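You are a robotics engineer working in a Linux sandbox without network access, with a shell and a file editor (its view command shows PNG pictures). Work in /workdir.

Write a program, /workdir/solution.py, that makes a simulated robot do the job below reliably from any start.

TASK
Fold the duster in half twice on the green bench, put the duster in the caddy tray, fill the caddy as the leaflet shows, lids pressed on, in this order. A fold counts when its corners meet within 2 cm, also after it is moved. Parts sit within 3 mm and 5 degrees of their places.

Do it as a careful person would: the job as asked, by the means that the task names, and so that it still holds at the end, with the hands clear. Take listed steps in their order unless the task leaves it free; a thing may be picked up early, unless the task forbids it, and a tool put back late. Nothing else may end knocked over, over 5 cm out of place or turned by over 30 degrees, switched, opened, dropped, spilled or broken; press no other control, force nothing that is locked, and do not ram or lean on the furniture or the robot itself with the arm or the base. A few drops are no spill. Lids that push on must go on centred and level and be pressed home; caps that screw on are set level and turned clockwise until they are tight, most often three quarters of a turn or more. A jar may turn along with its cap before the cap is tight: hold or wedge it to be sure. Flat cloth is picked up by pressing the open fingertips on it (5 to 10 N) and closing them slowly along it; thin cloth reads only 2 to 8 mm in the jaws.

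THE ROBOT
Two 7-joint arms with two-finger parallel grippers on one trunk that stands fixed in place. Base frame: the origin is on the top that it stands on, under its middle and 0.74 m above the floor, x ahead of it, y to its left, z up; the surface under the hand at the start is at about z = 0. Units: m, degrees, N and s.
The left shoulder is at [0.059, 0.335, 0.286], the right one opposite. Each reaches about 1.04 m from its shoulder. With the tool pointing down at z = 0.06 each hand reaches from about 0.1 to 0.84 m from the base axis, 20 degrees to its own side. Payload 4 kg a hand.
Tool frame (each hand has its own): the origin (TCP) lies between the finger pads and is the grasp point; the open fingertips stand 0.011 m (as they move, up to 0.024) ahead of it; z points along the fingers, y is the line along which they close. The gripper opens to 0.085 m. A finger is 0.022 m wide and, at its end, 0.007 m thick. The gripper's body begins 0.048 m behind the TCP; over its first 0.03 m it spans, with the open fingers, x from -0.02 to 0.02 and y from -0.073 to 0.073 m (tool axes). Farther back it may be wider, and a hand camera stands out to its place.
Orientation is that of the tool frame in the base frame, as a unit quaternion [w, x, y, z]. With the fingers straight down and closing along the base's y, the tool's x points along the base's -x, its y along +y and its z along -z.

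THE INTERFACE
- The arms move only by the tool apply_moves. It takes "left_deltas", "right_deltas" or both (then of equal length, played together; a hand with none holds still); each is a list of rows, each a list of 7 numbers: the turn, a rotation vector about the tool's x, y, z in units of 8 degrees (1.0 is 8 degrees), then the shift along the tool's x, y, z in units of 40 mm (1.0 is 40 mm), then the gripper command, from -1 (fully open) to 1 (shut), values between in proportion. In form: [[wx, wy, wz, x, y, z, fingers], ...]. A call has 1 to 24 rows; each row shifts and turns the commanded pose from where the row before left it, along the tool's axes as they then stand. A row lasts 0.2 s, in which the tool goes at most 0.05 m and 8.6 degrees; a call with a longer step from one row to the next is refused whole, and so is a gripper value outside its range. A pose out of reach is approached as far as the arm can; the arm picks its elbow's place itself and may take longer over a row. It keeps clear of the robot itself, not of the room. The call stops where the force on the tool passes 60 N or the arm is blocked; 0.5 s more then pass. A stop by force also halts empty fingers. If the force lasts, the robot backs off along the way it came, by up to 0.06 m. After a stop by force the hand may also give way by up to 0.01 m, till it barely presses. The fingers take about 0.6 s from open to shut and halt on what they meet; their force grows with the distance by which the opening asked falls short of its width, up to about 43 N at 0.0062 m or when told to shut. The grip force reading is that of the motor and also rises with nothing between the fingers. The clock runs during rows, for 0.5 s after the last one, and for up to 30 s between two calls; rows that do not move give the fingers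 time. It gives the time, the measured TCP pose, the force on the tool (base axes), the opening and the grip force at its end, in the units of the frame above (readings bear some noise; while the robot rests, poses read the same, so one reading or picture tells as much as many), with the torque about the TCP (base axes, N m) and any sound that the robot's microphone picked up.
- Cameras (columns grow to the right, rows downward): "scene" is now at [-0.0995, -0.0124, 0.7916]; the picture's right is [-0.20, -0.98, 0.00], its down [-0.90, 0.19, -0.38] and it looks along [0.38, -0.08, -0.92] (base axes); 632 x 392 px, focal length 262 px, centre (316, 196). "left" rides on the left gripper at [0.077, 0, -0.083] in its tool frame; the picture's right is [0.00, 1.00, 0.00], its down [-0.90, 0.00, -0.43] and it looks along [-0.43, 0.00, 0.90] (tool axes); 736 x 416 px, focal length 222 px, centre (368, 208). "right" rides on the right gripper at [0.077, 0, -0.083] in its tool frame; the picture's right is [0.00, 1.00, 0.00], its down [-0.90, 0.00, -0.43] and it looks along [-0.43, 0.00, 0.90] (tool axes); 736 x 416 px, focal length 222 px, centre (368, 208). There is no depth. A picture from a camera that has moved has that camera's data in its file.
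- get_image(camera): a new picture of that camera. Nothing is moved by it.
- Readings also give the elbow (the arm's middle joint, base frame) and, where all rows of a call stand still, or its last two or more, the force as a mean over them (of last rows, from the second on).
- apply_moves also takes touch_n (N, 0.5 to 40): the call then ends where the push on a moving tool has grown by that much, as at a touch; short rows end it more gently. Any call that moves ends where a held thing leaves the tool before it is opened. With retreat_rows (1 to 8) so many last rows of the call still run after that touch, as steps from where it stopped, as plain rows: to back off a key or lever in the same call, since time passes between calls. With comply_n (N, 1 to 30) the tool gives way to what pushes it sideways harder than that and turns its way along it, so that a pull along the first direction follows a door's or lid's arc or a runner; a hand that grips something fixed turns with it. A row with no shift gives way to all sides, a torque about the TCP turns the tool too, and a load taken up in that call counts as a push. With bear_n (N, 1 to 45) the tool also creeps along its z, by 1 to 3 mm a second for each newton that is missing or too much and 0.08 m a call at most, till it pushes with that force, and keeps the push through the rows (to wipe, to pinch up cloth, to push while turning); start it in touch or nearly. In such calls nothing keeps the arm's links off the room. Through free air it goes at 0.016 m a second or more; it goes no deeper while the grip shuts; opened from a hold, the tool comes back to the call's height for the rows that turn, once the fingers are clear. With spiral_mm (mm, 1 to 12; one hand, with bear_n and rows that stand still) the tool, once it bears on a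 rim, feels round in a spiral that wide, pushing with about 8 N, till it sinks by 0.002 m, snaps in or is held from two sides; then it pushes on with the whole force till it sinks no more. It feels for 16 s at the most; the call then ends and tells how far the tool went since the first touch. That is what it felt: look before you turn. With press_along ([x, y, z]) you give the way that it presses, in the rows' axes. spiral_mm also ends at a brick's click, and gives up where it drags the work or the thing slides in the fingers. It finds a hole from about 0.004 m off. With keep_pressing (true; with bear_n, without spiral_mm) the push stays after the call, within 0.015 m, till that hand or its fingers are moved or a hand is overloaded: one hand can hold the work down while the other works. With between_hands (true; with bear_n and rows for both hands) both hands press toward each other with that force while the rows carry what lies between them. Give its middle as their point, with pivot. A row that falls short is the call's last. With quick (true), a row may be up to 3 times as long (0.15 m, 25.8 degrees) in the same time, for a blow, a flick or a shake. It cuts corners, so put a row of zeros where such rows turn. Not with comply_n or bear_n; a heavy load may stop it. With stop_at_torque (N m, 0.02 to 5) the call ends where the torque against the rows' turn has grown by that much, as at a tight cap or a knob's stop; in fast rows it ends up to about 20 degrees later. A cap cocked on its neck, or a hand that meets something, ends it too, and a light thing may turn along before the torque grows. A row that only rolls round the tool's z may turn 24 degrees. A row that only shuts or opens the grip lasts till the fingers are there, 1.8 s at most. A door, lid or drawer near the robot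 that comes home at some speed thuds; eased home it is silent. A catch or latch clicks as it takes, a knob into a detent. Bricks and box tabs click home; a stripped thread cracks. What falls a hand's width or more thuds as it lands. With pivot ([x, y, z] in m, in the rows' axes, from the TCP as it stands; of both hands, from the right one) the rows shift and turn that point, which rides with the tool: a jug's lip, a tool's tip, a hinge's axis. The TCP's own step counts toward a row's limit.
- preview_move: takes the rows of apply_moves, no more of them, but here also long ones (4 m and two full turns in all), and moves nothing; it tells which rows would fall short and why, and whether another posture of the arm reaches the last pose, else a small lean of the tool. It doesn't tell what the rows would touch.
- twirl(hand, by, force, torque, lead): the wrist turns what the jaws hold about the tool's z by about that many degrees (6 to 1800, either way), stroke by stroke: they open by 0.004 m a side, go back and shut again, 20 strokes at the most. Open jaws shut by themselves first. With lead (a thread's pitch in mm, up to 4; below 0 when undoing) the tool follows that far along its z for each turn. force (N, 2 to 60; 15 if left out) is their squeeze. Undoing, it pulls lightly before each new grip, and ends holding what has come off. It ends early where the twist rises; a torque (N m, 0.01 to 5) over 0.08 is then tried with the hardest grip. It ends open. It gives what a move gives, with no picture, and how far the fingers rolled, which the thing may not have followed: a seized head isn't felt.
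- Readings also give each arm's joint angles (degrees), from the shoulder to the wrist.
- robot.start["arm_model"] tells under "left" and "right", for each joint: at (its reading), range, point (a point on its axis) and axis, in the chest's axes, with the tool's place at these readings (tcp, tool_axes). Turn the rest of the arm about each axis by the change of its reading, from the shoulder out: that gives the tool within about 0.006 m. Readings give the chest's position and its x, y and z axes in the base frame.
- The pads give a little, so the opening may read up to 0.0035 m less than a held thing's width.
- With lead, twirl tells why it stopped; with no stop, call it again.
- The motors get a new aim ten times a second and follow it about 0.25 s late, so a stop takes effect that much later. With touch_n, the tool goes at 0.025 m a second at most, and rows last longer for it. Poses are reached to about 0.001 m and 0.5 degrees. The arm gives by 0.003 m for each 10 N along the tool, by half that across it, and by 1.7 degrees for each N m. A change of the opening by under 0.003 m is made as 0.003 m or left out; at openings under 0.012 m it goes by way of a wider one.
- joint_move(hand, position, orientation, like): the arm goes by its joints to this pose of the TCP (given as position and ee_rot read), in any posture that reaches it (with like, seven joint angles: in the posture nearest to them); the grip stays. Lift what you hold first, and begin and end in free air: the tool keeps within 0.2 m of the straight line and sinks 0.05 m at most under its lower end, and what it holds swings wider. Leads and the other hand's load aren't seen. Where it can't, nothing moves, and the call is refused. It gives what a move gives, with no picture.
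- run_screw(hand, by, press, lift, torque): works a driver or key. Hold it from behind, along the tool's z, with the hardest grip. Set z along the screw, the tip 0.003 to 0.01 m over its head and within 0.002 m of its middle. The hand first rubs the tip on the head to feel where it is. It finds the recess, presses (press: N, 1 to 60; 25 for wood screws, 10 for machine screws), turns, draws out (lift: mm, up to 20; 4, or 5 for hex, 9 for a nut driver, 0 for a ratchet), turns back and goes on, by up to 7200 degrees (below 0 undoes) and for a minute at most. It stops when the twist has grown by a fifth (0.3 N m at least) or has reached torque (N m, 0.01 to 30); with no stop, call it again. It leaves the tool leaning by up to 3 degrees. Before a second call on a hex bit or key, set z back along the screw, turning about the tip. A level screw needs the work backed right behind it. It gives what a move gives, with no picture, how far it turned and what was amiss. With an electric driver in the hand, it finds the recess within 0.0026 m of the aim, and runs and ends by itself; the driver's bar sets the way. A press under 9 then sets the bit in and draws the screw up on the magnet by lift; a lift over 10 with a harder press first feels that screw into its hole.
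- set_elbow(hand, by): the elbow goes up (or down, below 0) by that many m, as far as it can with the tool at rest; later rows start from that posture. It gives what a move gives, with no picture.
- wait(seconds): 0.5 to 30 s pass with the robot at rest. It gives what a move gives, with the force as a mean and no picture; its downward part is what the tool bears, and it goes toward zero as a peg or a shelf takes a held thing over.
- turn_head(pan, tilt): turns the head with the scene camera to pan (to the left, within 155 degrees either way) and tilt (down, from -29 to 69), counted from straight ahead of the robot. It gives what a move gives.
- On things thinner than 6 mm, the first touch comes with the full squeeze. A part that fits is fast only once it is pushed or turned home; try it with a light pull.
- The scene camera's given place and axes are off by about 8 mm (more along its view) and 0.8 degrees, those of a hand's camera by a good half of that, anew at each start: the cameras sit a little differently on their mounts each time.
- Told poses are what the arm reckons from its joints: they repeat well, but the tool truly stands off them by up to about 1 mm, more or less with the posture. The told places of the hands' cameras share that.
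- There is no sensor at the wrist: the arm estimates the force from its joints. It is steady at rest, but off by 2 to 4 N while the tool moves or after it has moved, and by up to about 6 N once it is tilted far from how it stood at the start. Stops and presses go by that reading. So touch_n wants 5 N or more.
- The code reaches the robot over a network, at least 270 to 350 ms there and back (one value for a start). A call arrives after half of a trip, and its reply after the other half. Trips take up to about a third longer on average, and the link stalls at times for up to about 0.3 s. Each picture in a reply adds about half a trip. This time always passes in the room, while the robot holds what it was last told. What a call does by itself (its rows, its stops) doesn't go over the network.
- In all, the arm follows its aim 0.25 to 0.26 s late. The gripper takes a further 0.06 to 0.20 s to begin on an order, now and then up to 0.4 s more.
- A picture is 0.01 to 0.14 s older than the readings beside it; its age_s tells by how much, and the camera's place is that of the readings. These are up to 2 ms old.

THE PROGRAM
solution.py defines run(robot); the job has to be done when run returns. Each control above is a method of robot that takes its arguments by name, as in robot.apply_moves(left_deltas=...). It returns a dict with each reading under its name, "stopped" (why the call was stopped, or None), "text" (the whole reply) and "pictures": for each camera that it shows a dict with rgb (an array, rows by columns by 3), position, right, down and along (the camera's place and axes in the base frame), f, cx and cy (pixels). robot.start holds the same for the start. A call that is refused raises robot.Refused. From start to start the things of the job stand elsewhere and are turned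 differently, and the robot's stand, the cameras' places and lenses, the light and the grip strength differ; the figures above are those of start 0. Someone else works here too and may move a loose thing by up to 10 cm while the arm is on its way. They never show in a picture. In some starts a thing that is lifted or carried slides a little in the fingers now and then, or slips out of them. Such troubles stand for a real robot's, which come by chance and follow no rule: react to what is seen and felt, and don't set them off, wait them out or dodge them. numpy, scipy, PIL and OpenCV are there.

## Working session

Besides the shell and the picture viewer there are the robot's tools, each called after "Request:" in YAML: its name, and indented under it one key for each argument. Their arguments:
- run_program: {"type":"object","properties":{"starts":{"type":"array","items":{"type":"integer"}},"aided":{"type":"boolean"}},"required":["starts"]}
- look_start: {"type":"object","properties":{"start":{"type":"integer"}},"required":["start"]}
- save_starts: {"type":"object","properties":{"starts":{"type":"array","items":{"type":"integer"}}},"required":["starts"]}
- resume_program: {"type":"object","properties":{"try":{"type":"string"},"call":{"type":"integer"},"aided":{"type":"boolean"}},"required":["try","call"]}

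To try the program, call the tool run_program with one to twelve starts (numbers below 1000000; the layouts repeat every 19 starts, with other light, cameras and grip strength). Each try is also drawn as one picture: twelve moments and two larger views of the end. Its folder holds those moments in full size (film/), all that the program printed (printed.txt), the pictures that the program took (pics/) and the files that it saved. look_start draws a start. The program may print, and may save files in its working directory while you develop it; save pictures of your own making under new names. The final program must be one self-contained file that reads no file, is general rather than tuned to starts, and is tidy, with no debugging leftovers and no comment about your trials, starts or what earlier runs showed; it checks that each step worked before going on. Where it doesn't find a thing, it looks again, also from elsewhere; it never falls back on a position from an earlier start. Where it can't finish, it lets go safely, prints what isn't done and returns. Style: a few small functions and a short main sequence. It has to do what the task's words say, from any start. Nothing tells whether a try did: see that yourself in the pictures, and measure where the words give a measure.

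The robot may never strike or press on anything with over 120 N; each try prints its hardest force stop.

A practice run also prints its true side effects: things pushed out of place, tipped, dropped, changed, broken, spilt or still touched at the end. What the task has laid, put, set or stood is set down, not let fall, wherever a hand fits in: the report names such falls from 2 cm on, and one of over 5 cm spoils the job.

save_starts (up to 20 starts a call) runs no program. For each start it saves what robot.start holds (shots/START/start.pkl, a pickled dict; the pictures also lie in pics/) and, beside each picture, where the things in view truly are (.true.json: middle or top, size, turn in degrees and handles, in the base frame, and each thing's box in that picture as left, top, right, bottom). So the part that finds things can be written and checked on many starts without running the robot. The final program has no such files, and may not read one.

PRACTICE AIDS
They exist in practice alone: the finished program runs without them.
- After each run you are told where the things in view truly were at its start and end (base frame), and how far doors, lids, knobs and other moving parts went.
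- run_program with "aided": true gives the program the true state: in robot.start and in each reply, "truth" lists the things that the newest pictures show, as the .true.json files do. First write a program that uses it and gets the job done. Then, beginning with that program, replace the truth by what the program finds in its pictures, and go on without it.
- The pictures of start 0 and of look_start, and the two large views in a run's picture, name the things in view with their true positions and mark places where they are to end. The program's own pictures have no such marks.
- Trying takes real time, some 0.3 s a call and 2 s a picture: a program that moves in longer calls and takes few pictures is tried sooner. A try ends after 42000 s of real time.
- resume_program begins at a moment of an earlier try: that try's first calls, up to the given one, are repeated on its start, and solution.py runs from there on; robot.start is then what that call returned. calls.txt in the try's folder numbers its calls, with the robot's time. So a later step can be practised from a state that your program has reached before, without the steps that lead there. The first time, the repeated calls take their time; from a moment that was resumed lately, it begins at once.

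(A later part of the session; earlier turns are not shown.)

Request:
run_program:
  starts: [0,2,4,5,6,7,8,9,10,11,13,14]
  aided: true

```text
start 0: the program ran to its end; ended at 366 s after 167 calls; force stops 0; side effects: none; picture: runs/071_start0/film.png
truly, at the start (base frame, m): duster middle [0.365, 0.42, 0.017], its own corners [[0.29, 0.347, 0.012], [0.268, 0.432, 0.014], [0.429, 0.43, 0.001], [0.409, 0.327, 0.001]], 25% lying open; green bench top [0.375, -0.085, 0.0], turned 90.0 degrees; caddy tray top [0.415, -0.028, 0.018], turned 90.0 degrees; small oil bottle middle [0.147, -0.386, 0.015], turned -90.0 degrees; small cleaner bottle middle [0.269, -0.431, 0.015], turned 180.0 degrees; small cream bottle middle [0.278, -0.203, 0.053], turned 119.0 degrees; polish tin middle [0.195, 0.052, 0.022], turned -177.0 degrees; polish tin middle [0.272, -0.048, 0.026], turned 83.0 degrees; shine brush middle [0.187, -0.301, 0.023], turned 127.0 degrees; polish knob middle [0.357, -0.447, 0.014], turned -37.0 degrees; polish lid middle [0.466, -0.357, 0.017], turned 21.0 degrees; polish lid middle [0.201, -0.122, 0.016], turned -10.0 degrees; care caddy middle [0.415, -0.107, 0.026], turned -90.0 degrees; caddy board middle [0.365, -0.155, 0.006], turned -90.0 degrees; caddy leaflet middle [0.664, -0.065, 0.133], turned -93.0 degrees
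truly, at the end (base frame, m): duster middle [0.413, -0.021, 0.021], its own corners [[0.348, 0.053, 0.024], [0.354, 0.056, 0.019], [0.343, 0.055, 0.02], [0.342, 0.05, 0.022]], 27% lying open; green bench top [0.375, -0.085, 0.0], turned 90.0 degrees; caddy tray top [0.415, -0.028, 0.018], turned 90.0 degrees; small oil bottle middle [0.147, -0.386, 0.015], turned -90.0 degrees; small cleaner bottle middle [0.269, -0.431, 0.015], turned 180.0 degrees; small cream bottle middle [0.278, -0.203, 0.053], turned 119.0 degrees; polish tin middle [0.195, 0.052, 0.022], turned -177.0 degrees; polish tin middle [0.272, -0.048, 0.026], turned 83.0 degrees; shine brush middle [0.187, -0.301, 0.023], turned 127.0 degrees; polish knob middle [0.357, -0.447, 0.014], turned -37.0 degrees; polish lid middle [0.466, -0.357, 0.017], turned 21.0 degrees; polish lid middle [0.201, -0.122, 0.016], turned -10.0 degrees; care caddy middle [0.415, -0.107, 0.026], turned -90.0 degrees; caddy board middle [0.365, -0.155, 0.006], turned -90.0 degrees; caddy leaflet middle [0.664, -0.065, 0.133], turned -93.0 degrees
truly, parts that move: brown mailer right lid wing turns from 90 (shut) to 0 (open) degrees: 0 at the start, 0 to 0 on the way, 0 at the end; brown mailer right inner wall turns from 90 (shut) to 0 (open) degrees: 0 at the start, 0 to 0 on the way, 0 at the end; brown mailer right outer wall turns from 90 (shut) to 0 (open) degrees: -0 at the start, -0 to -0 on the way, -0 at the end; brown mailer right wall top turns from 90 (shut) to 0 (open) degrees: 0 at the start, 0 to 0 on the way, 0 at the end
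The duster lies folded in the tray and the caddy is filled.

start 2: the program ran to its end; ended at 435 s after 196 calls; force stops 0; side effects: none; picture: runs/071_start2/film.png
truly, at the start (base frame, m): duster middle [0.385, 0.302, 0.017], its own corners [[0.294, 0.245, 0.001], [0.292, 0.323, 0.018], [0.478, 0.327, 0.001], [0.452, 0.223, 0.001]], 25% lying open; green bench top [0.375, -0.185, 0.0], turned 90.0 degrees; caddy tray top [0.415, -0.128, 0.018], turned 90.0 degrees; small oil bottle middle [0.335, -0.545, 0.015], turned -1.0 degrees; small cleaner bottle middle [0.305, -0.423, 0.053], turned 77.0 degrees; small cream bottle middle [0.383, -0.432, 0.053], turned -52.0 degrees; polish tin middle [0.213, -0.021, 0.026], turned -177.0 degrees; polish tin middle [0.192, -0.111, 0.021], turned 115.0 degrees; shine brush middle [0.234, -0.507, 0.023], turned 149.0 degrees; polish knob middle [0.413, -0.547, 0.014], turned -157.0 degrees; polish lid middle [0.26, -0.311, 0.017], turned -22.0 degrees; polish lid middle [0.225, -0.192, 0.017], turned -95.0 degrees; care caddy middle [0.415, -0.207, 0.026], turned -90.0 degrees; caddy board middle [0.365, -0.255, 0.006], turned -90.0 degrees; caddy leaflet middle [0.648, -0.245, 0.133], turned -89.0 degrees
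truly, at the end (base frame, m): duster middle [0.451, 0.196, 0.009], its own corners [[0.626, 0.155, 0.013], [0.489, 0.262, 0.001], [0.283, 0.106, 0.003], [0.335, 0.173, 0.004]], 41% lying open; green bench top [0.375, -0.185, 0.0], turned 90.0 degrees; caddy tray top [0.415, -0.128, 0.018], turned 90.0 degrees; small oil bottle middle [0.335, -0.545, 0.015], turned -1.0 degrees; small cleaner bottle middle [0.305, -0.423, 0.053], turned 77.0 degrees; small cream bottle middle [0.383, -0.432, 0.053], turned -52.0 degrees; polish tin middle [0.213, -0.021, 0.026], turned -177.0 degrees; polish tin middle [0.192, -0.111, 0.021], turned 116.0 degrees; shine brush middle [0.234, -0.507, 0.023], turned 149.0 degrees; polish knob middle [0.413, -0.547, 0.014], turned -157.0 degrees; polish lid middle [0.26, -0.311, 0.017], turned -22.0 degrees; polish lid middle [0.225, -0.192, 0.017], turned -95.0 degrees; caddy board middle [0.365, -0.255, 0.006], turned -90.0 degrees; care caddy middle [0.415, -0.207, 0.026], turned -90.0 degrees; caddy leaflet middle [0.648, -0.245, 0.133], turned -89.0 degrees; leather coin purse middle [0.405, 0.496, 0.008], turned -4.0 degrees
truly, parts that move: brown mailer right lid wing turns from 90 (shut) to 0 (open) degrees: 0 at the start, 0 to 0 on the way, 0 at the end; brown mailer right inner wall turns from 90 (shut) to 0 (open) degrees: 0 at the start, 0 to 0 on the way, 0 at the end; brown mailer right front ear turns from 90 (shut) to 0 (open) degrees: -0 at the start, -0 to -0 on the way, -0 at the end; brown mailer right wall top turns from 90 (shut) to 0 (open) degrees: 0 at the start, 0 to 0 on the way, 0 at the end

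start 4: the program ran to its end; ended at 336 s after 165 calls; force stops 0; side effects: none; picture: runs/071_start4/film.png
truly, at the start (base frame, m): duster middle [0.388, 0.344, 0.018], its own corners [[0.303, 0.277, 0.014], [0.295, 0.354, 0.008], [0.446, 0.356, 0.001], [0.433, 0.251, 0.001]], 21% lying open; green bench top [0.375, -0.135, 0.0], turned 90.0 degrees; caddy tray top [0.415, -0.078, 0.018], turned 90.0 degrees; small oil bottle middle [0.364, -0.49, 0.015], turned 2.0 degrees; small cleaner bottle middle [0.482, -0.374, 0.053], turned 83.0 degrees; small cream bottle middle [0.434, -0.481, 0.015], turned -1.0 degrees; polish tin middle [0.222, 0.009, 0.026], turned -70.0 degrees; polish tin middle [0.329, -0.39, 0.026], turned -174.0 degrees; shine brush middle [0.206, -0.412, 0.028], turned 162.0 degrees; polish knob middle [0.495, -0.502, 0.014], turned 0.0 degrees; polish lid middle [0.21, -0.311, 0.017], turned 163.0 degrees; polish lid middle [0.25, -0.181, 0.017], turned 90.0 degrees; caddy leaflet middle [0.661, -0.147, 0.133], turned -88.0 degrees; care caddy middle [0.415, -0.157, 0.026], turned -90.0 degrees; caddy board middle [0.365, -0.205, 0.006], turned -90.0 degrees
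truly, at the end (base frame, m): duster middle [0.421, -0.068, 0.021], its own corners [[0.362, 0.013, 0.024], [0.368, 0.014, 0.019], [0.363, 0.012, 0.02], [0.36, 0.012, 0.021]], 26% lying open; green bench top [0.375, -0.135, 0.0], turned 90.0 degrees; caddy tray top [0.415, -0.078, 0.018], turned 90.0 degrees; small oil bottle middle [0.364, -0.49, 0.015], turned 2.0 degrees; small cleaner bottle middle [0.482, -0.374, 0.053], turned 83.0 degrees; small cream bottle middle [0.434, -0.481, 0.015], turned -1.0 degrees; polish tin middle [0.222, 0.009, 0.026], turned -70.0 degrees; polish tin middle [0.329, -0.39, 0.026], turned -174.0 degrees; shine brush middle [0.206, -0.412, 0.028], turned 162.0 degrees; polish knob middle [0.495, -0.502, 0.014], turned 0.0 degrees; polish lid middle [0.21, -0.311, 0.017], turned 163.0 degrees; polish lid middle [0.25, -0.181, 0.017], turned 90.0 degrees; care caddy middle [0.415, -0.157, 0.026], turned -90.0 degrees; caddy board middle [0.365, -0.205, 0.006], turned -90.0 degrees; caddy leaflet middle [0.661, -0.147, 0.133], turned -88.0 degrees
truly, parts that move: brown mailer right inner wall turns from 90 (shut) to 0 (open) degrees: 0 at the start, 0 to 0 on the way, 0 at the end; brown mailer right wall top turns from 90 (shut) to 0 (open) degrees: 0 at the start, 0 to 0 on the way, 0 at the end
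The duster lies folded in the tray and the caddy is filled.

start 5: the program ran to its end; ended at 484 s after 225 calls; force stops 0; side effects: none; picture: runs/071_start5/film.png
truly, at the start (base frame, m): duster middle [0.403, 0.285, 0.016], its own corners [[0.307, 0.26, 0.001], [0.335, 0.347, 0.01], [0.473, 0.258, 0.001], [0.415, 0.185, 0.001]], 25% lying open; green bench top [0.375, -0.185, 0.0], turned 90.0 degrees; caddy tray top [0.415, -0.128, 0.018], turned 90.0 degrees; small oil bottle middle [0.269, -0.388, 0.053], turned 101.0 degrees; small cleaner bottle middle [0.571, -0.509, 0.015], turned -112.0 degrees; small cream bottle middle [0.47, -0.549, 0.015], turned -179.0 degrees; polish tin middle [0.208, -0.05, 0.026], turned -23.0 degrees; polish tin middle [0.192, -0.128, 0.021], turned -96.0 degrees; shine brush middle [0.194, -0.45, 0.025], turned 162.0 degrees; polish knob middle [0.315, -0.553, 0.014], turned -170.0 degrees; polish lid middle [0.228, -0.31, 0.017], turned 36.0 degrees; polish lid middle [0.25, -0.231, 0.017], turned 90.0 degrees; caddy leaflet middle [0.666, -0.244, 0.133], turned -91.0 degrees; care caddy middle [0.415, -0.207, 0.026], turned -90.0 degrees; caddy board middle [0.365, -0.255, 0.006], turned -90.0 degrees
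truly, at the end (base frame, m): duster middle [0.454, 0.288, 0.006], its own corners [[0.322, 0.183, 0.001], [0.424, 0.29, 0.001], [0.592, 0.39, 0.001], [0.574, 0.173, 0.001]], 58% lying open; green bench top [0.375, -0.185, 0.0], turned 90.0 degrees; caddy tray top [0.415, -0.128, 0.018], turned 90.0 degrees; small oil bottle middle [0.269, -0.388, 0.053], turned 101.0 degrees; small cleaner bottle middle [0.571, -0.509, 0.015], turned -112.0 degrees; small cream bottle middle [0.47, -0.549, 0.015], turned -179.0 degrees; polish tin middle [0.208, -0.05, 0.026], turned -23.0 degrees; polish tin middle [0.192, -0.128, 0.021], turned -96.0 degrees; polish lid middle [0.228, -0.31, 0.017], turned 36.0 degrees; polish lid middle [0.25, -0.231, 0.017], turned 90.0 degrees; leather coin purse middle [0.405, 0.496, 0.008], turned -4.0 degrees; balm tin middle [0.275, 0.496, 0.008], turned -85.0 degrees; brown mailer right inner wall middle [0.277, 0.592, 0.002], turned to 0.0 degrees (shut 90.0, open 0.0); brown mailer right wall top middle [0.277, 0.631, 0.002], turned to 0.0 degrees (shut 90.0, open 0.0); brown mailer right outer wall middle [0.277, 0.671, 0.002], turned to -0.0 degrees (shut 90.0, open 0.0); brown mailer right back ear middle [0.368, 0.686, 0.002], turned to 0.0 degrees (shut 90.0, open 0.0)
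truly, parts that move: brown mailer right inner wall turns from 90 (shut) to 0 (open) degrees: 0 at the start, 0 to 0 on the way, 0 at the end; brown mailer right wall top turns from 90 (shut) to 0 (open) degrees: 0 at the start, 0 to 0 on the way, 0 at the end; brown mailer right outer wall turns from 90 (shut) to 0 (open) degrees: -0 at the start, -0 to -0 on the way, -0 at the end; brown mailer right back ear turns from 90 (shut) to 0 (open) degrees: 0 at the start, 0 to 0 on the way, 0 at the end

start 6: the program ran to its end; ended at 363 s after 165 calls; force stops 0; side effects: none; picture: runs/071_start6/film.png
truly, at the start (base frame, m): duster middle [0.351, 0.312, 0.018], its own corners [[0.27, 0.253, 0.003], [0.262, 0.338, 0.017], [0.457, 0.339, 0.001], [0.426, 0.237, 0.001]], 25% lying open; green bench top [0.375, -0.185, 0.0], turned 90.0 degrees; caddy tray top [0.415, -0.128, 0.018], turned 90.0 degrees; small cleaner bottle middle [0.213, -0.439, 0.053], turned -131.0 degrees; small cream bottle middle [0.378, -0.417, 0.053], turned -77.0 degrees; polish tin middle [0.216, -0.031, 0.026], turned -171.0 degrees; polish tin middle [0.275, -0.105, 0.026], turned -167.0 degrees; shine brush middle [0.443, -0.52, 0.014], turned 6.0 degrees; polish knob middle [0.312, -0.48, 0.035], turned 154.0 degrees; polish lid middle [0.24, -0.338, 0.017], turned 67.0 degrees; polish lid middle [0.2, -0.24, 0.015], turned 103.0 degrees; caddy board middle [0.365, -0.255, 0.006], turned -90.0 degrees; care caddy middle [0.415, -0.207, 0.026], turned -90.0 degrees; caddy leaflet middle [0.652, -0.183, 0.133], turned -89.0 degrees
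truly, at the end (base frame, m): duster middle [0.417, -0.123, 0.022], its own corners [[0.353, -0.05, 0.024], [0.364, -0.04, 0.019], [0.346, -0.051, 0.019], [0.345, -0.055, 0.021]], 27% lying open; green bench top [0.375, -0.185, 0.0], turned 90.0 degrees; caddy tray top [0.415, -0.128, 0.018], turned 90.0 degrees; small oil bottle middle [0.218, -0.531, 0.015], turned 0.0 degrees; small cleaner bottle middle [0.213, -0.439, 0.053], turned -131.0 degrees; small cream bottle middle [0.378, -0.417, 0.053], turned -77.0 degrees; polish tin middle [0.216, -0.031, 0.026], turned -171.0 degrees; polish tin middle [0.275, -0.105, 0.026], turned -167.0 degrees; shine brush middle [0.443, -0.52, 0.014], turned 6.0 degrees; polish knob middle [0.312, -0.48, 0.035], turned 154.0 degrees; polish lid middle [0.24, -0.338, 0.017], turned 67.0 degrees; polish lid middle [0.2, -0.24, 0.015], turned 103.0 degrees; care caddy middle [0.415, -0.207, 0.026], turned -90.0 degrees; caddy board middle [0.365, -0.255, 0.006], turned -90.0 degrees; caddy leaflet middle [0.652, -0.183, 0.133], turned -89.0 degrees
truly, parts that move: brown mailer right inner wall turns from 90 (shut) to 0 (open) degrees: 0 at the start, 0 to 0 on the way, 0 at the end; brown mailer right lid wing turns from 90 (shut) to 0 (open) degrees: 0 at the start, 0 to 0 on the way, 0 at the end; brown mailer right outer wall turns from 90 (shut) to 0 (open) degrees: -0 at the start, -0 to -0 on the way, -0 at the end; brown mailer right wall top turns from 90 (shut) to 0 (open) degrees: 0 at the start, 0 to 0 on the way, 0 at the end
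The duster lies folded in the tray and the caddy is filled.

start 7: the program ran to its end; ended at 429 s after 205 calls; force stops 0; side effects: none; picture: runs/071_start7/film.png
truly, at the start (base frame, m): duster middle [0.412, 0.358, 0.016], its own corners [[0.336, 0.304, 0.001], [0.322, 0.392, 0.011], [0.485, 0.348, 0.001], [0.445, 0.264, 0.001]], 25% lying open; green bench top [0.375, -0.085, 0.0], turned 90.0 degrees; caddy tray top [0.415, -0.028, 0.018], turned 90.0 degrees; small oil bottle middle [0.386, -0.407, 0.041], turned -50.0 degrees; small cleaner bottle middle [0.522, -0.345, 0.053], turned -94.0 degrees; small cream bottle middle [0.328, -0.431, 0.015], turned 0.0 degrees; polish tin middle [0.231, 0.093, 0.021], turned -31.0 degrees; polish tin middle [0.213, -0.015, 0.026], turned -40.0 degrees; shine brush middle [0.209, -0.311, 0.028], turned 47.0 degrees; polish knob middle [0.218, -0.386, 0.035], turned -31.0 degrees; polish lid middle [0.25, -0.217, 0.017], turned 90.0 degrees; polish lid middle [0.25, -0.131, 0.017], turned 90.0 degrees; care caddy middle [0.415, -0.107, 0.026], turned -90.0 degrees; caddy board middle [0.365, -0.155, 0.006], turned -90.0 degrees; caddy leaflet middle [0.648, -0.082, 0.133], turned -92.0 degrees
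truly, at the end (base frame, m): duster middle [0.412, -0.016, 0.022], its own corners [[0.35, 0.059, 0.024], [0.357, 0.065, 0.019], [0.338, 0.054, 0.019], [0.341, 0.053, 0.023]], 28% lying open; green bench top [0.375, -0.085, 0.0], turned 90.0 degrees; caddy tray top [0.415, -0.028, 0.018], turned 90.0 degrees; small oil bottle middle [0.386, -0.407, 0.041], turned -50.0 degrees; small cleaner bottle middle [0.522, -0.345, 0.053], turned -94.0 degrees; small cream bottle middle [0.328, -0.431, 0.015], turned 0.0 degrees; polish tin middle [0.231, 0.093, 0.021], turned -31.0 degrees; polish tin middle [0.213, -0.015, 0.026], turned -40.0 degrees; shine brush middle [0.209, -0.311, 0.028], turned 47.0 degrees; polish knob middle [0.218, -0.386, 0.035], turned -31.0 degrees; polish lid middle [0.25, -0.217, 0.017], turned 90.0 degrees; polish lid middle [0.25, -0.131, 0.017], turned 90.0 degrees; care caddy middle [0.415, -0.107, 0.026], turned -90.0 degrees; caddy board middle [0.365, -0.155, 0.006], turned -90.0 degrees; caddy leaflet middle [0.648, -0.082, 0.133], turned -92.0 degrees
truly, parts that move: brown mailer right inner wall turns from 90 (shut) to 0 (open) degrees: 0 at the start, 0 to 0 on the way, 0 at the end; brown mailer right lid wing turns from 90 (shut) to 0 (open) degrees: 0 at the start, 0 to 0 on the way, 0 at the end; brown mailer right wall top turns from 90 (shut) to 0 (open) degrees: 0 at the start, 0 to 0 on the way, 0 at the end
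The duster lies folded in the tray and the caddy is filled.

start 8: the program ran to its end; ended at 427 s after 201 calls; force stops 0; side effects: none; picture: runs/071_start8/film.png
truly, at the start (base frame, m): duster middle [0.329, 0.331, 0.017], its own corners [[0.239, 0.271, 0.006], [0.24, 0.351, 0.009], [0.41, 0.35, 0.001], [0.349, 0.234, 0.001]], 25% lying open; green bench top [0.375, -0.185, 0.0], turned 90.0 degrees; caddy tray top [0.415, -0.128, 0.018], turned 90.0 degrees; small oil bottle middle [0.452, -0.418, 0.053], turned -179.0 degrees; small cleaner bottle middle [0.504, -0.44, 0.053], turned -78.0 degrees; small cream bottle middle [0.315, -0.532, 0.015], turned -176.0 degrees; polish tin middle [0.256, -0.041, 0.026], turned -117.0 degrees; polish tin middle [0.25, -0.145, 0.026], turned -90.0 degrees; shine brush middle [0.165, -0.433, 0.014], turned 77.0 degrees; polish knob middle [0.373, -0.43, 0.035], turned 89.0 degrees; polish lid middle [0.221, -0.317, 0.017], turned -162.0 degrees; polish lid middle [0.214, -0.237, 0.017], turned 175.0 degrees; care caddy middle [0.415, -0.207, 0.026], turned -90.0 degrees; caddy board middle [0.365, -0.255, 0.006], turned -90.0 degrees; caddy leaflet middle [0.675, -0.188, 0.133], turned -90.0 degrees
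truly, at the end (base frame, m): duster middle [0.444, 0.203, 0.007], its own corners [[0.585, 0.186, 0.019], [0.385, 0.296, 0.014], [0.282, 0.162, 0.001], [0.38, 0.125, 0.021]], 45% lying open; green bench top [0.375, -0.185, 0.0], turned 90.0 degrees; caddy tray top [0.415, -0.128, 0.018], turned 90.0 degrees; small oil bottle middle [0.452, -0.418, 0.053], turned -179.0 degrees; small cleaner bottle middle [0.504, -0.44, 0.053], turned -78.0 degrees; small cream bottle middle [0.315, -0.532, 0.015], turned -176.0 degrees; polish tin middle [0.256, -0.041, 0.026], turned -117.0 degrees; polish tin middle [0.25, -0.145, 0.026], turned -90.0 degrees; shine brush middle [0.165, -0.433, 0.014], turned 77.0 degrees; polish knob middle [0.373, -0.43, 0.035], turned 89.0 degrees; polish lid middle [0.221, -0.317, 0.017], turned -162.0 degrees; polish lid middle [0.214, -0.237, 0.017], turned 175.0 degrees; caddy board middle [0.365, -0.255, 0.006], turned -90.0 degrees; care caddy middle [0.415, -0.207, 0.026], turned -90.0 degrees; leather coin purse middle [0.405, 0.496, 0.008], turned -4.0 degrees; caddy leaflet middle [0.675, -0.188, 0.133], turned -90.0 degrees
truly, parts that move: brown mailer right inner wall turns from 90 (shut) to 0 (open) degrees: 0 at the start, 0 to 0 on the way, 0 at the end; brown mailer right wall top turns from 90 (shut) to 0 (open) degrees: 0 at the start, 0 to 0 on the way, 0 at the end; brown mailer right lid wing turns from 90 (shut) to 0 (open) degrees: 0 at the start, 0 to 0 on the way, 0 at the end

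start 9: the program ran to its end; ended at 395 s after 181 calls; force stops 0; side effects: none; picture: runs/071_start9/film.png
truly, at the start (base frame, m): duster middle [0.386, 0.369, 0.02], its own corners [[0.314, 0.285, 0.023], [0.292, 0.362, 0.003], [0.452, 0.376, 0.001], [0.446, 0.29, 0.001]], 22% lying open; green bench top [0.325, -0.135, 0.0], turned 90.0 degrees; caddy tray top [0.365, -0.078, 0.018], turned 90.0 degrees; small oil bottle middle [0.375, -0.395, 0.053], turned -90.0 degrees; small cleaner bottle middle [0.304, -0.398, 0.053], turned 67.0 degrees; small cream bottle middle [0.253, -0.502, 0.015], turned 0.0 degrees; polish tin middle [0.163, 0.011, 0.026], turned -155.0 degrees; polish tin middle [0.192, -0.105, 0.026], turned 150.0 degrees; shine brush middle [0.139, -0.432, 0.024], turned -153.0 degrees; polish knob middle [0.451, -0.387, 0.035], turned 124.0 degrees; polish lid middle [0.2, -0.267, 0.017], turned 90.0 degrees; polish lid middle [0.2, -0.181, 0.017], turned 90.0 degrees; care caddy middle [0.365, -0.157, 0.026], turned -90.0 degrees; caddy board middle [0.315, -0.205, 0.006], turned -90.0 degrees; caddy leaflet middle [0.613, -0.191, 0.133], turned -88.0 degrees
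truly, at the end (base frame, m): duster middle [0.37, -0.07, 0.021], its own corners [[0.31, 0.008, 0.023], [0.316, 0.01, 0.019], [0.308, 0.009, 0.019], [0.305, 0.009, 0.021]], 26% lying open; green bench top [0.325, -0.135, 0.0], turned 90.0 degrees; caddy tray top [0.365, -0.078, 0.018], turned 90.0 degrees; small oil bottle middle [0.375, -0.395, 0.053], turned -90.0 degrees; small cleaner bottle middle [0.304, -0.398, 0.053], turned 67.0 degrees; small cream bottle middle [0.253, -0.502, 0.015], turned 0.0 degrees; polish tin middle [0.163, 0.011, 0.026], turned -155.0 degrees; polish tin middle [0.192, -0.105, 0.026], turned 150.0 degrees; shine brush middle [0.139, -0.432, 0.024], turned -153.0 degrees; polish knob middle [0.451, -0.387, 0.035], turned 124.0 degrees; polish lid middle [0.2, -0.267, 0.017], turned 90.0 degrees; polish lid middle [0.2, -0.181, 0.017], turned 90.0 degrees; care caddy middle [0.365, -0.157, 0.026], turned -90.0 degrees; caddy board middle [0.315, -0.205, 0.006], turned -90.0 degrees; caddy leaflet middle [0.613, -0.191, 0.133], turned -88.0 degrees
truly, parts that move: brown mailer right outer wall turns from 90 (shut) to 0 (open) degrees: -0 at the start, -0 to -0 on the way, -0 at the end; brown mailer right front ear turns from 90 (shut) to 0 (open) degrees: -0 at the start, -0 to -0 on the way, -0 at the end; brown mailer right inner wall turns from 90 (shut) to 0 (open) degrees: 0 at the start, 0 to 0 on the way, 0 at the end; brown mailer right wall top turns from 90 (shut) to 0 (open) degrees: 0 at the start, 0 to 0 on the way, 0 at the end
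The duster lies folded in the tray and the caddy is filled.

start 10: the program ran to its end; ended at 395 s after 192 calls; force stops 0; side effects: none; picture: runs/071_start10/film.png
truly, at the start (base frame, m): duster middle [0.441, 0.405, 0.019], its own corners [[0.345, 0.358, 0.005], [0.352, 0.431, 0.021], [0.513, 0.407, 0.001], [0.47, 0.313, 0.001]], 22% lying open; green bench top [0.375, -0.085, 0.0], turned 90.0 degrees; caddy tray top [0.415, -0.028, 0.018], turned 90.0 degrees; small oil bottle middle [0.475, -0.448, 0.015], turned -1.0 degrees; small cleaner bottle middle [0.471, -0.32, 0.053], turned -169.0 degrees; small cream bottle middle [0.401, -0.351, 0.053], turned 106.0 degrees; polish tin middle [0.228, 0.046, 0.026], turned 33.0 degrees; polish tin middle [0.195, -0.053, 0.022], turned -79.0 degrees; shine brush middle [0.222, -0.296, 0.028], turned 14.0 degrees; polish knob middle [0.265, -0.365, 0.035], turned 45.0 degrees; polish lid middle [0.199, -0.215, 0.015], turned -52.0 degrees; polish lid middle [0.208, -0.129, 0.017], turned -83.0 degrees; caddy leaflet middle [0.66, -0.137, 0.133], turned -85.0 degrees; care caddy middle [0.415, -0.107, 0.026], turned -90.0 degrees; caddy board middle [0.365, -0.155, 0.006], turned -90.0 degrees; leather coin purse middle [0.405, 0.596, 0.008], turned -4.0 degrees
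truly, at the end (base frame, m): duster middle [0.427, 0.331, 0.008], its own corners [[0.318, 0.237, 0.001], [0.465, 0.33, 0.001], [0.562, 0.311, 0.01], [0.331, 0.222, 0.001]], 44% lying open; green bench top [0.375, -0.085, 0.0], turned 90.0 degrees; caddy tray top [0.415, -0.028, 0.018], turned 90.0 degrees; polish tin middle [0.228, 0.046, 0.026], turned 33.0 degrees; polish tin middle [0.195, -0.053, 0.022], turned -79.0 degrees; shine brush middle [0.222, -0.296, 0.028], turned 14.0 degrees; polish knob middle [0.265, -0.365, 0.035], turned 45.0 degrees; polish lid middle [0.199, -0.215, 0.015], turned -52.0 degrees; polish lid middle [0.208, -0.129, 0.017], turned -83.0 degrees; leather coin purse middle [0.405, 0.596, 0.008], turned -4.0 degrees; balm tin middle [0.275, 0.596, 0.008], turned -85.0 degrees; brown mailer right inner wall middle [0.277, 0.692, 0.002], turned to 0.0 degrees (shut 90.0, open 0.0); care caddy middle [0.415, -0.107, 0.026], turned -90.0 degrees; caddy board middle [0.365, -0.155, 0.006], turned -90.0 degrees
truly, parts that move: brown mailer right lid wing turns from 90 (shut) to 0 (open) degrees: 0 at the start, 0 to 0 on the way, 0 at the end; brown mailer right inner wall turns from 90 (shut) to 0 (open) degrees: 0 at the start, 0 to 0 on the way, 0 at the end; brown mailer right outer wall turns from 90 (shut) to 0 (open) degrees: -0 at the start, -0 to -0 on the way, -0 at the end; brown mailer right wall top turns from 90 (shut) to 0 (open) degrees: 0 at the start, 0 to 0 on the way, 0 at the end

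start 11: the program ran to its end; ended at 574 s after 279 calls; force stops 0; side effects: none; picture: runs/071_start11/film.png
truly, at the start (base frame, m): duster middle [0.379, 0.326, 0.018], its own corners [[0.305, 0.291, 0.001], [0.297, 0.373, 0.004], [0.428, 0.318, 0.001], [0.387, 0.228, 0.001]], 25% lying open; green bench top [0.325, -0.135, 0.0], turned 90.0 degrees; caddy tray top [0.365, -0.078, 0.018], turned 90.0 degrees; small oil bottle middle [0.445, -0.493, 0.015], turned -1.0 degrees; small cleaner bottle middle [0.375, -0.374, 0.053], turned 85.0 degrees; small cream bottle middle [0.338, -0.421, 0.053], turned -10.0 degrees; polish tin middle [0.2, -0.01, 0.026], turned -90.0 degrees; polish tin middle [0.2, -0.095, 0.026], turned -90.0 degrees; shine brush middle [0.157, -0.412, 0.028], turned 84.0 degrees; polish knob middle [0.271, -0.419, 0.035], turned 89.0 degrees; polish lid middle [0.188, -0.288, 0.017], turned -101.0 degrees; polish lid middle [0.171, -0.174, 0.017], turned 169.0 degrees; caddy leaflet middle [0.609, -0.125, 0.133], turned -85.0 degrees; care caddy middle [0.365, -0.157, 0.026], turned -90.0 degrees; caddy board middle [0.315, -0.205, 0.006], turned -90.0 degrees
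truly, at the end (base frame, m): duster middle [0.548, 0.192, 0.004], its own corners [[0.451, 0.2, 0.003], [0.454, 0.198, 0.001], [0.445, 0.177, 0.001], [0.45, 0.174, 0.005]], 28% lying open; green bench top [0.325, -0.135, 0.0], turned 90.0 degrees; caddy tray top [0.365, -0.078, 0.018], turned 90.0 degrees; small oil bottle middle [0.445, -0.493, 0.015], turned -1.0 degrees; small cleaner bottle middle [0.375, -0.374, 0.053], turned 85.0 degrees; small cream bottle middle [0.338, -0.421, 0.053], turned -10.0 degrees; polish tin middle [0.2, -0.01, 0.026], turned -90.0 degrees; polish tin middle [0.2, -0.095, 0.026], turned -90.0 degrees; shine brush middle [0.157, -0.412, 0.028], turned 84.0 degrees; polish knob middle [0.271, -0.419, 0.035], turned 89.0 degrees; polish lid middle [0.188, -0.288, 0.017], turned -101.0 degrees; polish lid middle [0.171, -0.174, 0.017], turned 169.0 degrees; care caddy middle [0.365, -0.157, 0.026], turned -90.0 degrees; caddy board middle [0.315, -0.205, 0.006], turned -90.0 degrees; caddy leaflet middle [0.609, -0.125, 0.133], turned -85.0 degrees
truly, parts that move: brown mailer right inner wall turns from 90 (shut) to 0 (open) degrees: 0 at the start, 0 to 0 on the way, 0 at the end; brown mailer right lid wing turns from 90 (shut) to 0 (open) degrees: 0 at the start, 0 to 0 on the way, 0 at the end; brown mailer right outer wall turns from 90 (shut) to 0 (open) degrees: -0 at the start, -0 to -0 on the way, -0 at the end; brown mailer right front ear turns from 90 (shut) to 0 (open) degrees: -0 at the start, -0 to -0 on the way, -0 at the end; brown mailer right wall top turns from 90 (shut) to 0 (open) degrees: 0 at the start, 0 to 0 on the way, 0 at the end

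start 13: the program ran to its end; ended at 369 s after 166 calls; force stops 0; side effects: none; picture: runs/071_start13/film.png
truly, at the start (base frame, m): duster middle [0.453, 0.41, 0.02], its own corners [[0.364, 0.356, 0.011], [0.371, 0.443, 0.003], [0.518, 0.391, 0.001], [0.481, 0.317, 0.001]], 21% lying open; green bench top [0.375, -0.085, 0.0], turned 90.0 degrees; caddy tray top [0.415, -0.028, 0.018], turned 90.0 degrees; small oil bottle middle [0.475, -0.372, 0.053], turned 134.0 degrees; small cleaner bottle middle [0.365, -0.335, 0.053], turned 68.0 degrees; small cream bottle middle [0.164, -0.337, 0.015], turned 89.0 degrees; polish tin middle [0.271, 0.028, 0.026], turned -87.0 degrees; polish tin middle [0.195, 0.014, 0.022], turned -17.0 degrees; shine brush middle [0.276, -0.332, 0.028], turned 4.0 degrees; polish knob middle [0.318, -0.459, 0.014], turned 170.0 degrees; polish lid middle [0.25, -0.217, 0.017], turned 90.0 degrees; polish lid middle [0.215, -0.116, 0.017], turned -87.0 degrees; caddy leaflet middle [0.65, -0.174, 0.133], turned -89.0 degrees; care caddy middle [0.415, -0.107, 0.026], turned -90.0 degrees; caddy board middle [0.365, -0.155, 0.006], turned -90.0 degrees
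truly, at the end (base frame, m): duster middle [0.415, -0.016, 0.022], its own corners [[0.356, 0.064, 0.023], [0.364, 0.066, 0.019], [0.346, 0.058, 0.019], [0.348, 0.059, 0.023]], 27% lying open; green bench top [0.375, -0.085, 0.0], turned 90.0 degrees; caddy tray top [0.415, -0.028, 0.018], turned 90.0 degrees; small oil bottle middle [0.475, -0.372, 0.053], turned 134.0 degrees; small cleaner bottle middle [0.365, -0.335, 0.053], turned 68.0 degrees; small cream bottle middle [0.164, -0.337, 0.015], turned 89.0 degrees; polish tin middle [0.271, 0.028, 0.026], turned -87.0 degrees; polish tin middle [0.195, 0.014, 0.022], turned -17.0 degrees; shine brush middle [0.276, -0.332, 0.028], turned 4.0 degrees; polish knob middle [0.318, -0.459, 0.014], turned 170.0 degrees; polish lid middle [0.25, -0.217, 0.017], turned 90.0 degrees; polish lid middle [0.215, -0.116, 0.017], turned -87.0 degrees; care caddy middle [0.415, -0.107, 0.026], turned -90.0 degrees; caddy board middle [0.365, -0.155, 0.006], turned -90.0 degrees; caddy leaflet middle [0.65, -0.174, 0.133], turned -89.0 degrees
truly, parts that move: brown mailer right inner wall turns from 90 (shut) to 0 (open) degrees: 0 at the start, 0 to 0 on the way, 0 at the end; brown mailer right wall top turns from 90 (shut) to 0 (open) degrees: 0 at the start, 0 to 0 on the way, 0 at the end; brown mailer right outer wall turns from 90 (shut) to 0 (open) degrees: -0 at the start, -0 to -0 on the way, -0 at the end
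The duster lies folded in the tray and the caddy is filled.

start 14: the program ran to its end; ended at 498 s after 249 calls; force stops 0; side effects: none; picture: runs/071_start14/film.png
truly, at the start (base frame, m): duster middle [0.422, 0.319, 0.019], its own corners [[0.34, 0.262, 0.001], [0.331, 0.354, 0.009], [0.495, 0.312, 0.001], [0.468, 0.227, 0.001]], 25% lying open; green bench top [0.375, -0.185, 0.0], turned 90.0 degrees; caddy tray top [0.415, -0.128, 0.018], turned 90.0 degrees; small oil bottle middle [0.413, -0.546, 0.015], turned 0.0 degrees; small cleaner bottle middle [0.236, -0.42, 0.053], turned -17.0 degrees; small cream bottle middle [0.351, -0.425, 0.053], turned -45.0 degrees; polish tin middle [0.24, -0.041, 0.026], turned 76.0 degrees; polish tin middle [0.248, -0.127, 0.026], turned 31.0 degrees; polish knob middle [0.283, -0.546, 0.014], turned 8.0 degrees; polish lid middle [0.217, -0.323, 0.017], turned 165.0 degrees; polish lid middle [0.261, -0.221, 0.017], turned 140.0 degrees; care caddy middle [0.415, -0.207, 0.026], turned -90.0 degrees; caddy board middle [0.365, -0.255, 0.006], turned -90.0 degrees; caddy leaflet middle [0.671, -0.16, 0.133], turned -92.0 degrees
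truly, at the end (base frame, m): duster middle [0.441, 0.243, 0.005], its own corners [[0.318, 0.29, 0.001], [0.572, 0.323, 0.001], [0.54, 0.347, 0.001], [0.33, 0.255, 0.001]], 42% lying open; green bench top [0.375, -0.185, 0.0], turned 90.0 degrees; caddy tray top [0.415, -0.128, 0.018], turned 90.0 degrees; small cleaner bottle middle [0.236, -0.42, 0.053], turned -17.0 degrees; small cream bottle middle [0.351, -0.425, 0.053], turned -45.0 degrees; polish tin middle [0.24, -0.041, 0.026], turned 76.0 degrees; polish tin middle [0.248, -0.127, 0.026], turned 31.0 degrees; shine brush middle [0.191, -0.473, 0.024], turned -3.0 degrees; polish lid middle [0.217, -0.323, 0.017], turned 165.0 degrees; polish lid middle [0.261, -0.221, 0.017], turned 140.0 degrees; leather coin purse middle [0.405, 0.496, 0.008], turned -4.0 degrees; balm tin middle [0.275, 0.496, 0.008], turned -85.0 degrees; brown mailer right inner wall middle [0.277, 0.592, 0.002], turned to 0.0 degrees (shut 90.0, open 0.0); brown mailer right wall top middle [0.277, 0.631, 0.002], turned to 0.0 degrees (shut 90.0, open 0.0); brown mailer right outer wall middle [0.277, 0.671, 0.002], turned to -0.0 degrees (shut 90.0, open 0.0); brown mailer right back ear middle [0.368, 0.686, 0.002], turned to 0.0 degrees (shut 90.0, open 0.0)
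truly, parts that move: brown mailer right inner wall turns from 90 (shut) to 0 (open) degrees: 0 at the start, 0 to 0 on the way, 0 at the end; brown mailer right outer wall turns from 90 (shut) to 0 (open) degrees: -0 at the start, -0 to -0 on the way, -0 at the end; brown mailer right wall top turns from 90 (shut) to 0 (open) degrees: 0 at the start, 0 to 0 on the way, 0 at the end; brown mailer right back ear turns from 90 (shut) to 0 (open) degrees: 0 at the start, 0 to 0 on the way, 0 at the end
```

```bash
cd /workdir && python3 dev/seq.py 071; python3 dev/t_gap2.py 071; python3 dev/t_stow.py 071 | sed 's/, /,/g' | cut -d' ' -f1,2,10-
```

```text
0 lead=2 32:.25 d 53:.58 d 68:.98hhhh d 83:.99hhhh 107:L2g[7,6] W[26,45,26,45] redo 148:L4g18 167:L4g14
2 lead=0 30:.25 d 51:.58 d 66:.88hhh d 81:.99hhhh 106:L2g[7,8] W[19,51,19,51] redo regripl 167:L4g30 186:g26 H[45]
4 lead=0 31:.21 d 51:.54 d 66:.94hhh d 81:.98hh-h d 96:.99hhhh 120:L2g[2,4] W[42,34,34,30] 146:L4g11 165:L4g8
5 lead=4 31:.25 d 52:.53 d 67:.94hh-h d 82:.95hh-h T40[48] 103:.89hh-h d 119:.99hhhh 143:L2g[5,7] W[24,64,24,32] redo 184:g31 d 205:g30 s8-[69,20]
6 lead=4 30:.25 d 51:.57 d 66:.98hhhh d 81:.99hhhh 105:L2g[8,7] W[21,49,21,49] redo 146:L4g20 165:L4g24
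7 lead=0 32:.25 d 53:.53 d 68:.83hh-hh d 83:.98hhhh d 102:1.0hhhh d 119:1.0hhhh 145:L2g[3,8] W[23,53,23,48] redo 186:L4g23 205:L4g22
8 lead=4 31:.25 d 52:.58 d 67:.98hhhh d 82:.98hhhh d 97:.99hhhh 121:L2g[5,7] W[24,51,24,51] redo regripl 172:L4g47 191:g35 H[69]
9 lead=2 34:.22 d 55:.5 d 70:.75 d 85:.93hh-h d 102:.98hhhh 134:L2g[5,7] W[40,56,40,51] 160:L4g14 181:L4g11
10 lead=0 27:.22 d 47:.54 d 62:.97hhhh d 77:.99hhhh 101:L2g[8,7] W[23,56,20,16] redo regripr 149:g28 d 170:g27 s9-[20,60]
11 lead=4 31:.25 d 52:.54 d 67:.82h-h d 82:.85hhh T77[62] 102:.53 d 117:.63 d 136:.63 S-[23,23] 161:.8 d 176:.97hhhh d 191:.99hhhh 222:L2g[5,8] W[23,55,23,51] redo 264:g27 d
13 lead=2 31:.21 d 52:.5 d 68:.98hhhh d 83:1.0hhhh 106:L2g[4,5] W[24,48,19,43] redo 147:L4g23 166:L4g20
14 lead=2 32:.25 d 53:.54 d 72:.84hhhh d 87:.98hhhh d 106:.98hhhh d 121:.98hhhh d 140:.98hhhh 165:L2g[9,10] W[24,32,24,32] redo 206:g36 d 227:g38 s9-[40,40]
071/0 r    F1 [(-6,-3),(-6,1)] F2 [[18,2],[2,2],[2,5]] 18 tray [[12,6],[1,5],[6,3]] 14 | [113,127,130,132] 0.0032,0.0048
071/10 rr   F1 [(-6,-4),(-6,2)] F2 [[26,2],[-1,-3],[16,10]] 28 | [115,131,125,116] 0.0036,0.0048
071/11 TSr  F1 [(-6,1),(-6,4)] F2 [[26,6],[3,0],[20,16]] 27 | [112,121,129,115] 0.0035,0.0062
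071/13 r    F1 [(-4,1),(-4,3)] F2 [[21,4],[-1,-3],[9,8]] 23 tray [[16,7],[-2,-1],[8,5]] 20 | [114,130,125,123] 0.0043,0.0056
071/14 r    F1 [(-9,2),(-8,4)] F2 [[33,15],[1,3],[26,24]] 36 | [116,135,130,116] 0.0032,0.0032
071/2 rrr  F1 [(-6,-3),(-7,3)] F2 [[29,8],[2,3],[9,9]] 30 tray [[20,16],[-2,4],[10,8]] 26 | [113,131,128,126] 0.0035,0.0061
071/4      F1 [(-1,1),(-4,2)] F2 [[11,-2],[4,-2],[3,5]] 11 tray [[8,2],[3,0],[2,1]] 8 | [132,134,129,132] 0.0042,0.0034
071/5 Tr   F1 [(1,1),(-6,2)] F2 [[21,3],[0,-8],[19,16]] 31 | [114,119,130,117] 0.0036,0.006
071/6 r    F1 [(-7,-3),(-6,2)] F2 [[20,2],[0,0],[8,10]] 20 tray [[19,15],[1,4],[8,5]] 24 | [115,127,125,120] 0.0038,0.0028
071/7 r    F1 [(-3,1),(-6,4)] F2 [[19,5],[-3,-3],[8,9]] 23 tray [[16,12],[-3,1],[9,6]] 22 | [116,129,115,118] 0.0037,0.0032
071/8 rr   F1 [(-5,2),(-6,4)] F2 [[47,1],[3,-1],[9,11]] 47 tray [[31,11],[1,2],[9,5]] 35 | [114,132,126,113] 0.0045,0.0033
071/9      F1 [(-4,1),(-4,-7)] F2 [[14,1],[4,-1],[3,0]] 14 tray [[11,1],[3,0],[5,-1]] 11 | [129,134,131,131] 0.004,0.0056
071/0 ('0.0048','15') [[-6,4],[-1,3],[4,-2]] d [[-6,4],[-1,3],[4,-2]] [-125,134,22] 14
071/13 ('0.0048','15') [[-5,3],[-1,2],[-1,-3]] d [[-5,3],[-1,2],[-1,-3]] [-117,144,23] 20
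071/2 ('0.0051','15') [[-9,8],[-4,1],[1,-2]] d [[-9,8],[-4,1],[1,-1]] [-133,127,21] 26
071/4 ('0.0042','15') [[-3,4],[-1,3],[-1,-3]] d [[-3,4],[-1,2],[-1,-4]] [-105,145,21] 8
071/6 ('0.0032','15') [[-1,13],[1,4],[0,-5]] d [[-1,13],[1,4],[0,-5]] [-121,129,21] 24
071/7 ('0.0055','15') [[-3,7],[0,4],[1,-3]] d [[-3,7],[0,4],[1,-3]] [-125,136,23] 22
071/8 ('0.0051','15') [[14,-7],[16,-16],[16,-10]] d [[14,-7],[16,-16],[16,-10]] [-91,151,34] 35
071/9 ('0.0056','15') [[-3,0],[-1,1],[2,-1]] d [[-3,0],[-1,1],[2,-1]] [-112,144,21] 11
```

```bash
cd /workdir && python3 - <<'E'
s=open('dev/exp25.py').read()
s=s.replace("""    if EX.get('both'):
        rig.jaws(dict.fromkeys(HANDS,EX['lo']/1000)); move('left',5); shut_on(rig,list(HANDS),EX['lf']); pins(rig,'left',grips); return
""","""    if EX.get('both'):
        rig.jaws({'left':EX['lo']/1000,'right':EX['ro']/1000})
        if 'pre' in EX:
            move('left',40); f=on_top(rig,['right'],EX['rf']); rub(rig,['right'],EX['pre']/1000,f)
            if 're' in EX: move('right',30); move('right',3); rub(rig,['right'],EX['re']/1000,f)
            pins(rig,'right',grips); move('left',5)
        rows={h:np.c_[np.zeros((16,6)),np.pad(np.linspace(rig.command(h),1,12),(3,1),'edge')] for h in HANDS}; rig.opening.update(dict.fromkeys(HANDS,0))
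        with suppress(Slipped): rig.play(rows,bear_n=EX['lf'])
        rig.play(dict.fromkeys(HANDS, [[0] * 6 + [1]])); pins(rig,'left',grips)
        if rig.width('left')<.0028: raise SystemExit
        return
""")
open('dev/exp25.py','w').write(s)
E
bash dev/build.sh dev/notes.py dev/exp_res.py dev/exp25.py; printf '071_start10 both=1 lo=66 ro=66 lf=7 inl=20\n071_start10 both=1 pre=22 lf=6 inl=20\n071_start10 both=1 pre=0 re=30 lf=6 inl=20\n071_start10 up=30\n' > dev/queue.txt
```

```text
DUPLICATES ['take_both_layers', 'fold_again', 'run']
```

Request:
resume_program:
  try: "071_start10"
  call: 101
  aided: true

```text
start 10: the program ran to its end; ended at 244 s after 28 calls; force stops 0; side effects: duster is still touched; picture: runs/072_start10/film.png
truly, at the start (base frame, m): duster middle [0.441, 0.405, 0.019], its own corners [[0.345, 0.358, 0.005], [0.352, 0.431, 0.021], [0.513, 0.407, 0.001], [0.47, 0.313, 0.001]], 22% lying open; green bench top [0.375, -0.085, 0.0], turned 90.0 degrees; caddy tray top [0.415, -0.028, 0.018], turned 90.0 degrees; small oil bottle middle [0.475, -0.448, 0.015], turned -1.0 degrees; small cleaner bottle middle [0.471, -0.32, 0.053], turned -169.0 degrees; small cream bottle middle [0.401, -0.351, 0.053], turned 106.0 degrees; polish tin middle [0.228, 0.046, 0.026], turned 33.0 degrees; polish tin middle [0.195, -0.053, 0.022], turned -79.0 degrees; shine brush middle [0.222, -0.296, 0.028], turned 14.0 degrees; polish knob middle [0.265, -0.365, 0.035], turned 45.0 degrees; polish lid middle [0.199, -0.215, 0.015], turned -52.0 degrees; polish lid middle [0.208, -0.129, 0.017], turned -83.0 degrees; caddy leaflet middle [0.66, -0.137, 0.133], turned -85.0 degrees; care caddy middle [0.415,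 -0.107, 0.026], turned -90.0 degrees; caddy board middle [0.365, -0.155, 0.006], turned -90.0 degrees; leather coin purse middle [0.405, 0.596, 0.008], turned -4.0 degrees
truly, at the end (base frame, m): duster middle [0.352, 0.213, 0.007], its own corners [[0.29, 0.294, 0.002], [0.304, 0.287, 0.001], [0.264, 0.268, 0.007], [0.291, 0.287, 0.001]], 26% lying open; green bench top [0.375, -0.085, 0.0], turned 90.0 degrees; caddy tray top [0.415, -0.028, 0.018], turned 90.0 degrees; polish tin middle [0.228, 0.046, 0.026], turned 33.0 degrees; polish tin middle [0.195, -0.053, 0.022], turned -79.0 degrees; shine brush middle [0.222, -0.296, 0.028], turned 14.0 degrees; polish knob middle [0.265, -0.365, 0.035], turned 45.0 degrees; polish lid middle [0.199, -0.215, 0.015], turned -52.0 degrees; polish lid middle [0.208, -0.129, 0.017], turned -83.0 degrees; care caddy middle [0.415, -0.107, 0.026], turned -90.0 degrees; caddy board middle [0.365, -0.155, 0.006], turned -90.0 degrees; leather coin purse middle [0.405, 0.596, 0.008], turned -4.0 degrees; caddy leaflet middle [0.66, -0.137, 0.133], turned -85.0 degrees
truly, parts that move: brown mailer right lid wing turns from 90 (shut) to 0 (open) degrees: 0 at the start, 0 to 0 on the way, 0 at the end; brown mailer right inner wall turns from 90 (shut) to 0 (open) degrees: 0 at the start, 0 to 0 on the way, 0 at the end; brown mailer right outer wall turns from 90 (shut) to 0 (open) degrees: -0 at the start, -0 to -0 on the way, -0 at the end
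```

Request:
resume_program:
  try: "071_start10"
  call: 101
  aided: true

```text
start 10: the program ran to its end; ended at 233 s after 27 calls; force stops 0; side effects: duster is still touched; picture: runs/073_start10/film.png
truly, at the start (base frame, m): duster middle [0.441, 0.405, 0.019], its own corners [[0.345, 0.358, 0.005], [0.352, 0.431, 0.021], [0.513, 0.407, 0.001], [0.47, 0.313, 0.001]], 22% lying open; green bench top [0.375, -0.085, 0.0], turned 90.0 degrees; caddy tray top [0.415, -0.028, 0.018], turned 90.0 degrees; small oil bottle middle [0.475, -0.448, 0.015], turned -1.0 degrees; small cleaner bottle middle [0.471, -0.32, 0.053], turned -169.0 degrees; small cream bottle middle [0.401, -0.351, 0.053], turned 106.0 degrees; polish tin middle [0.228, 0.046, 0.026], turned 33.0 degrees; polish tin middle [0.195, -0.053, 0.022], turned -79.0 degrees; shine brush middle [0.222, -0.296, 0.028], turned 14.0 degrees; polish knob middle [0.265, -0.365, 0.035], turned 45.0 degrees; polish lid middle [0.199, -0.215, 0.015], turned -52.0 degrees; polish lid middle [0.208, -0.129, 0.017], turned -83.0 degrees; caddy leaflet middle [0.66, -0.137, 0.133], turned -85.0 degrees; care caddy middle [0.415, -0.107, 0.026], turned -90.0 degrees; caddy board middle [0.365, -0.155, 0.006], turned -90.0 degrees; leather coin purse middle [0.405, 0.596, 0.008], turned -4.0 degrees
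truly, at the end (base frame, m): duster middle [0.383, 0.289, 0.003], its own corners [[0.24, 0.242, 0.003], [0.424, 0.427, 0.005], [0.437, 0.437, 0.001], [0.242, 0.233, 0.001]], 47% lying open; green bench top [0.375, -0.085, 0.0], turned 90.0 degrees; caddy tray top [0.415, -0.028, 0.018], turned 90.0 degrees; small oil bottle middle [0.475, -0.448, 0.015], turned -1.0 degrees; polish tin middle [0.228, 0.046, 0.026], turned 33.0 degrees; polish tin middle [0.195, -0.053, 0.022], turned -79.0 degrees; shine brush middle [0.222, -0.296, 0.028], turned 14.0 degrees; polish knob middle [0.265, -0.365, 0.035], turned 45.0 degrees; polish lid middle [0.199, -0.215, 0.015], turned -52.0 degrees; polish lid middle [0.208, -0.129, 0.017], turned -83.0 degrees; leather coin purse middle [0.405, 0.596, 0.008], turned -4.0 degrees; balm tin middle [0.275, 0.596, 0.008], turned -85.0 degrees; care caddy middle [0.415, -0.107, 0.026], turned -90.0 degrees; brown mailer right inner wall middle [0.277, 0.692, 0.002], turned to 0.0 degrees (shut 90.0, open 0.0); caddy board middle [0.365, -0.155, 0.006], turned -90.0 degrees; brown mailer right wall top middle [0.277, 0.731, 0.002], turned to 0.0 degrees (shut 90.0, open 0.0)
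truly, parts that move: brown mailer right inner wall turns from 90 (shut) to 0 (open) degrees: 0 at the start, 0 to 0 on the way, 0 at the end; brown mailer right wall top turns from 90 (shut) to 0 (open) degrees: 0 at the start, 0 to 0 on the way, 0 at the end
```

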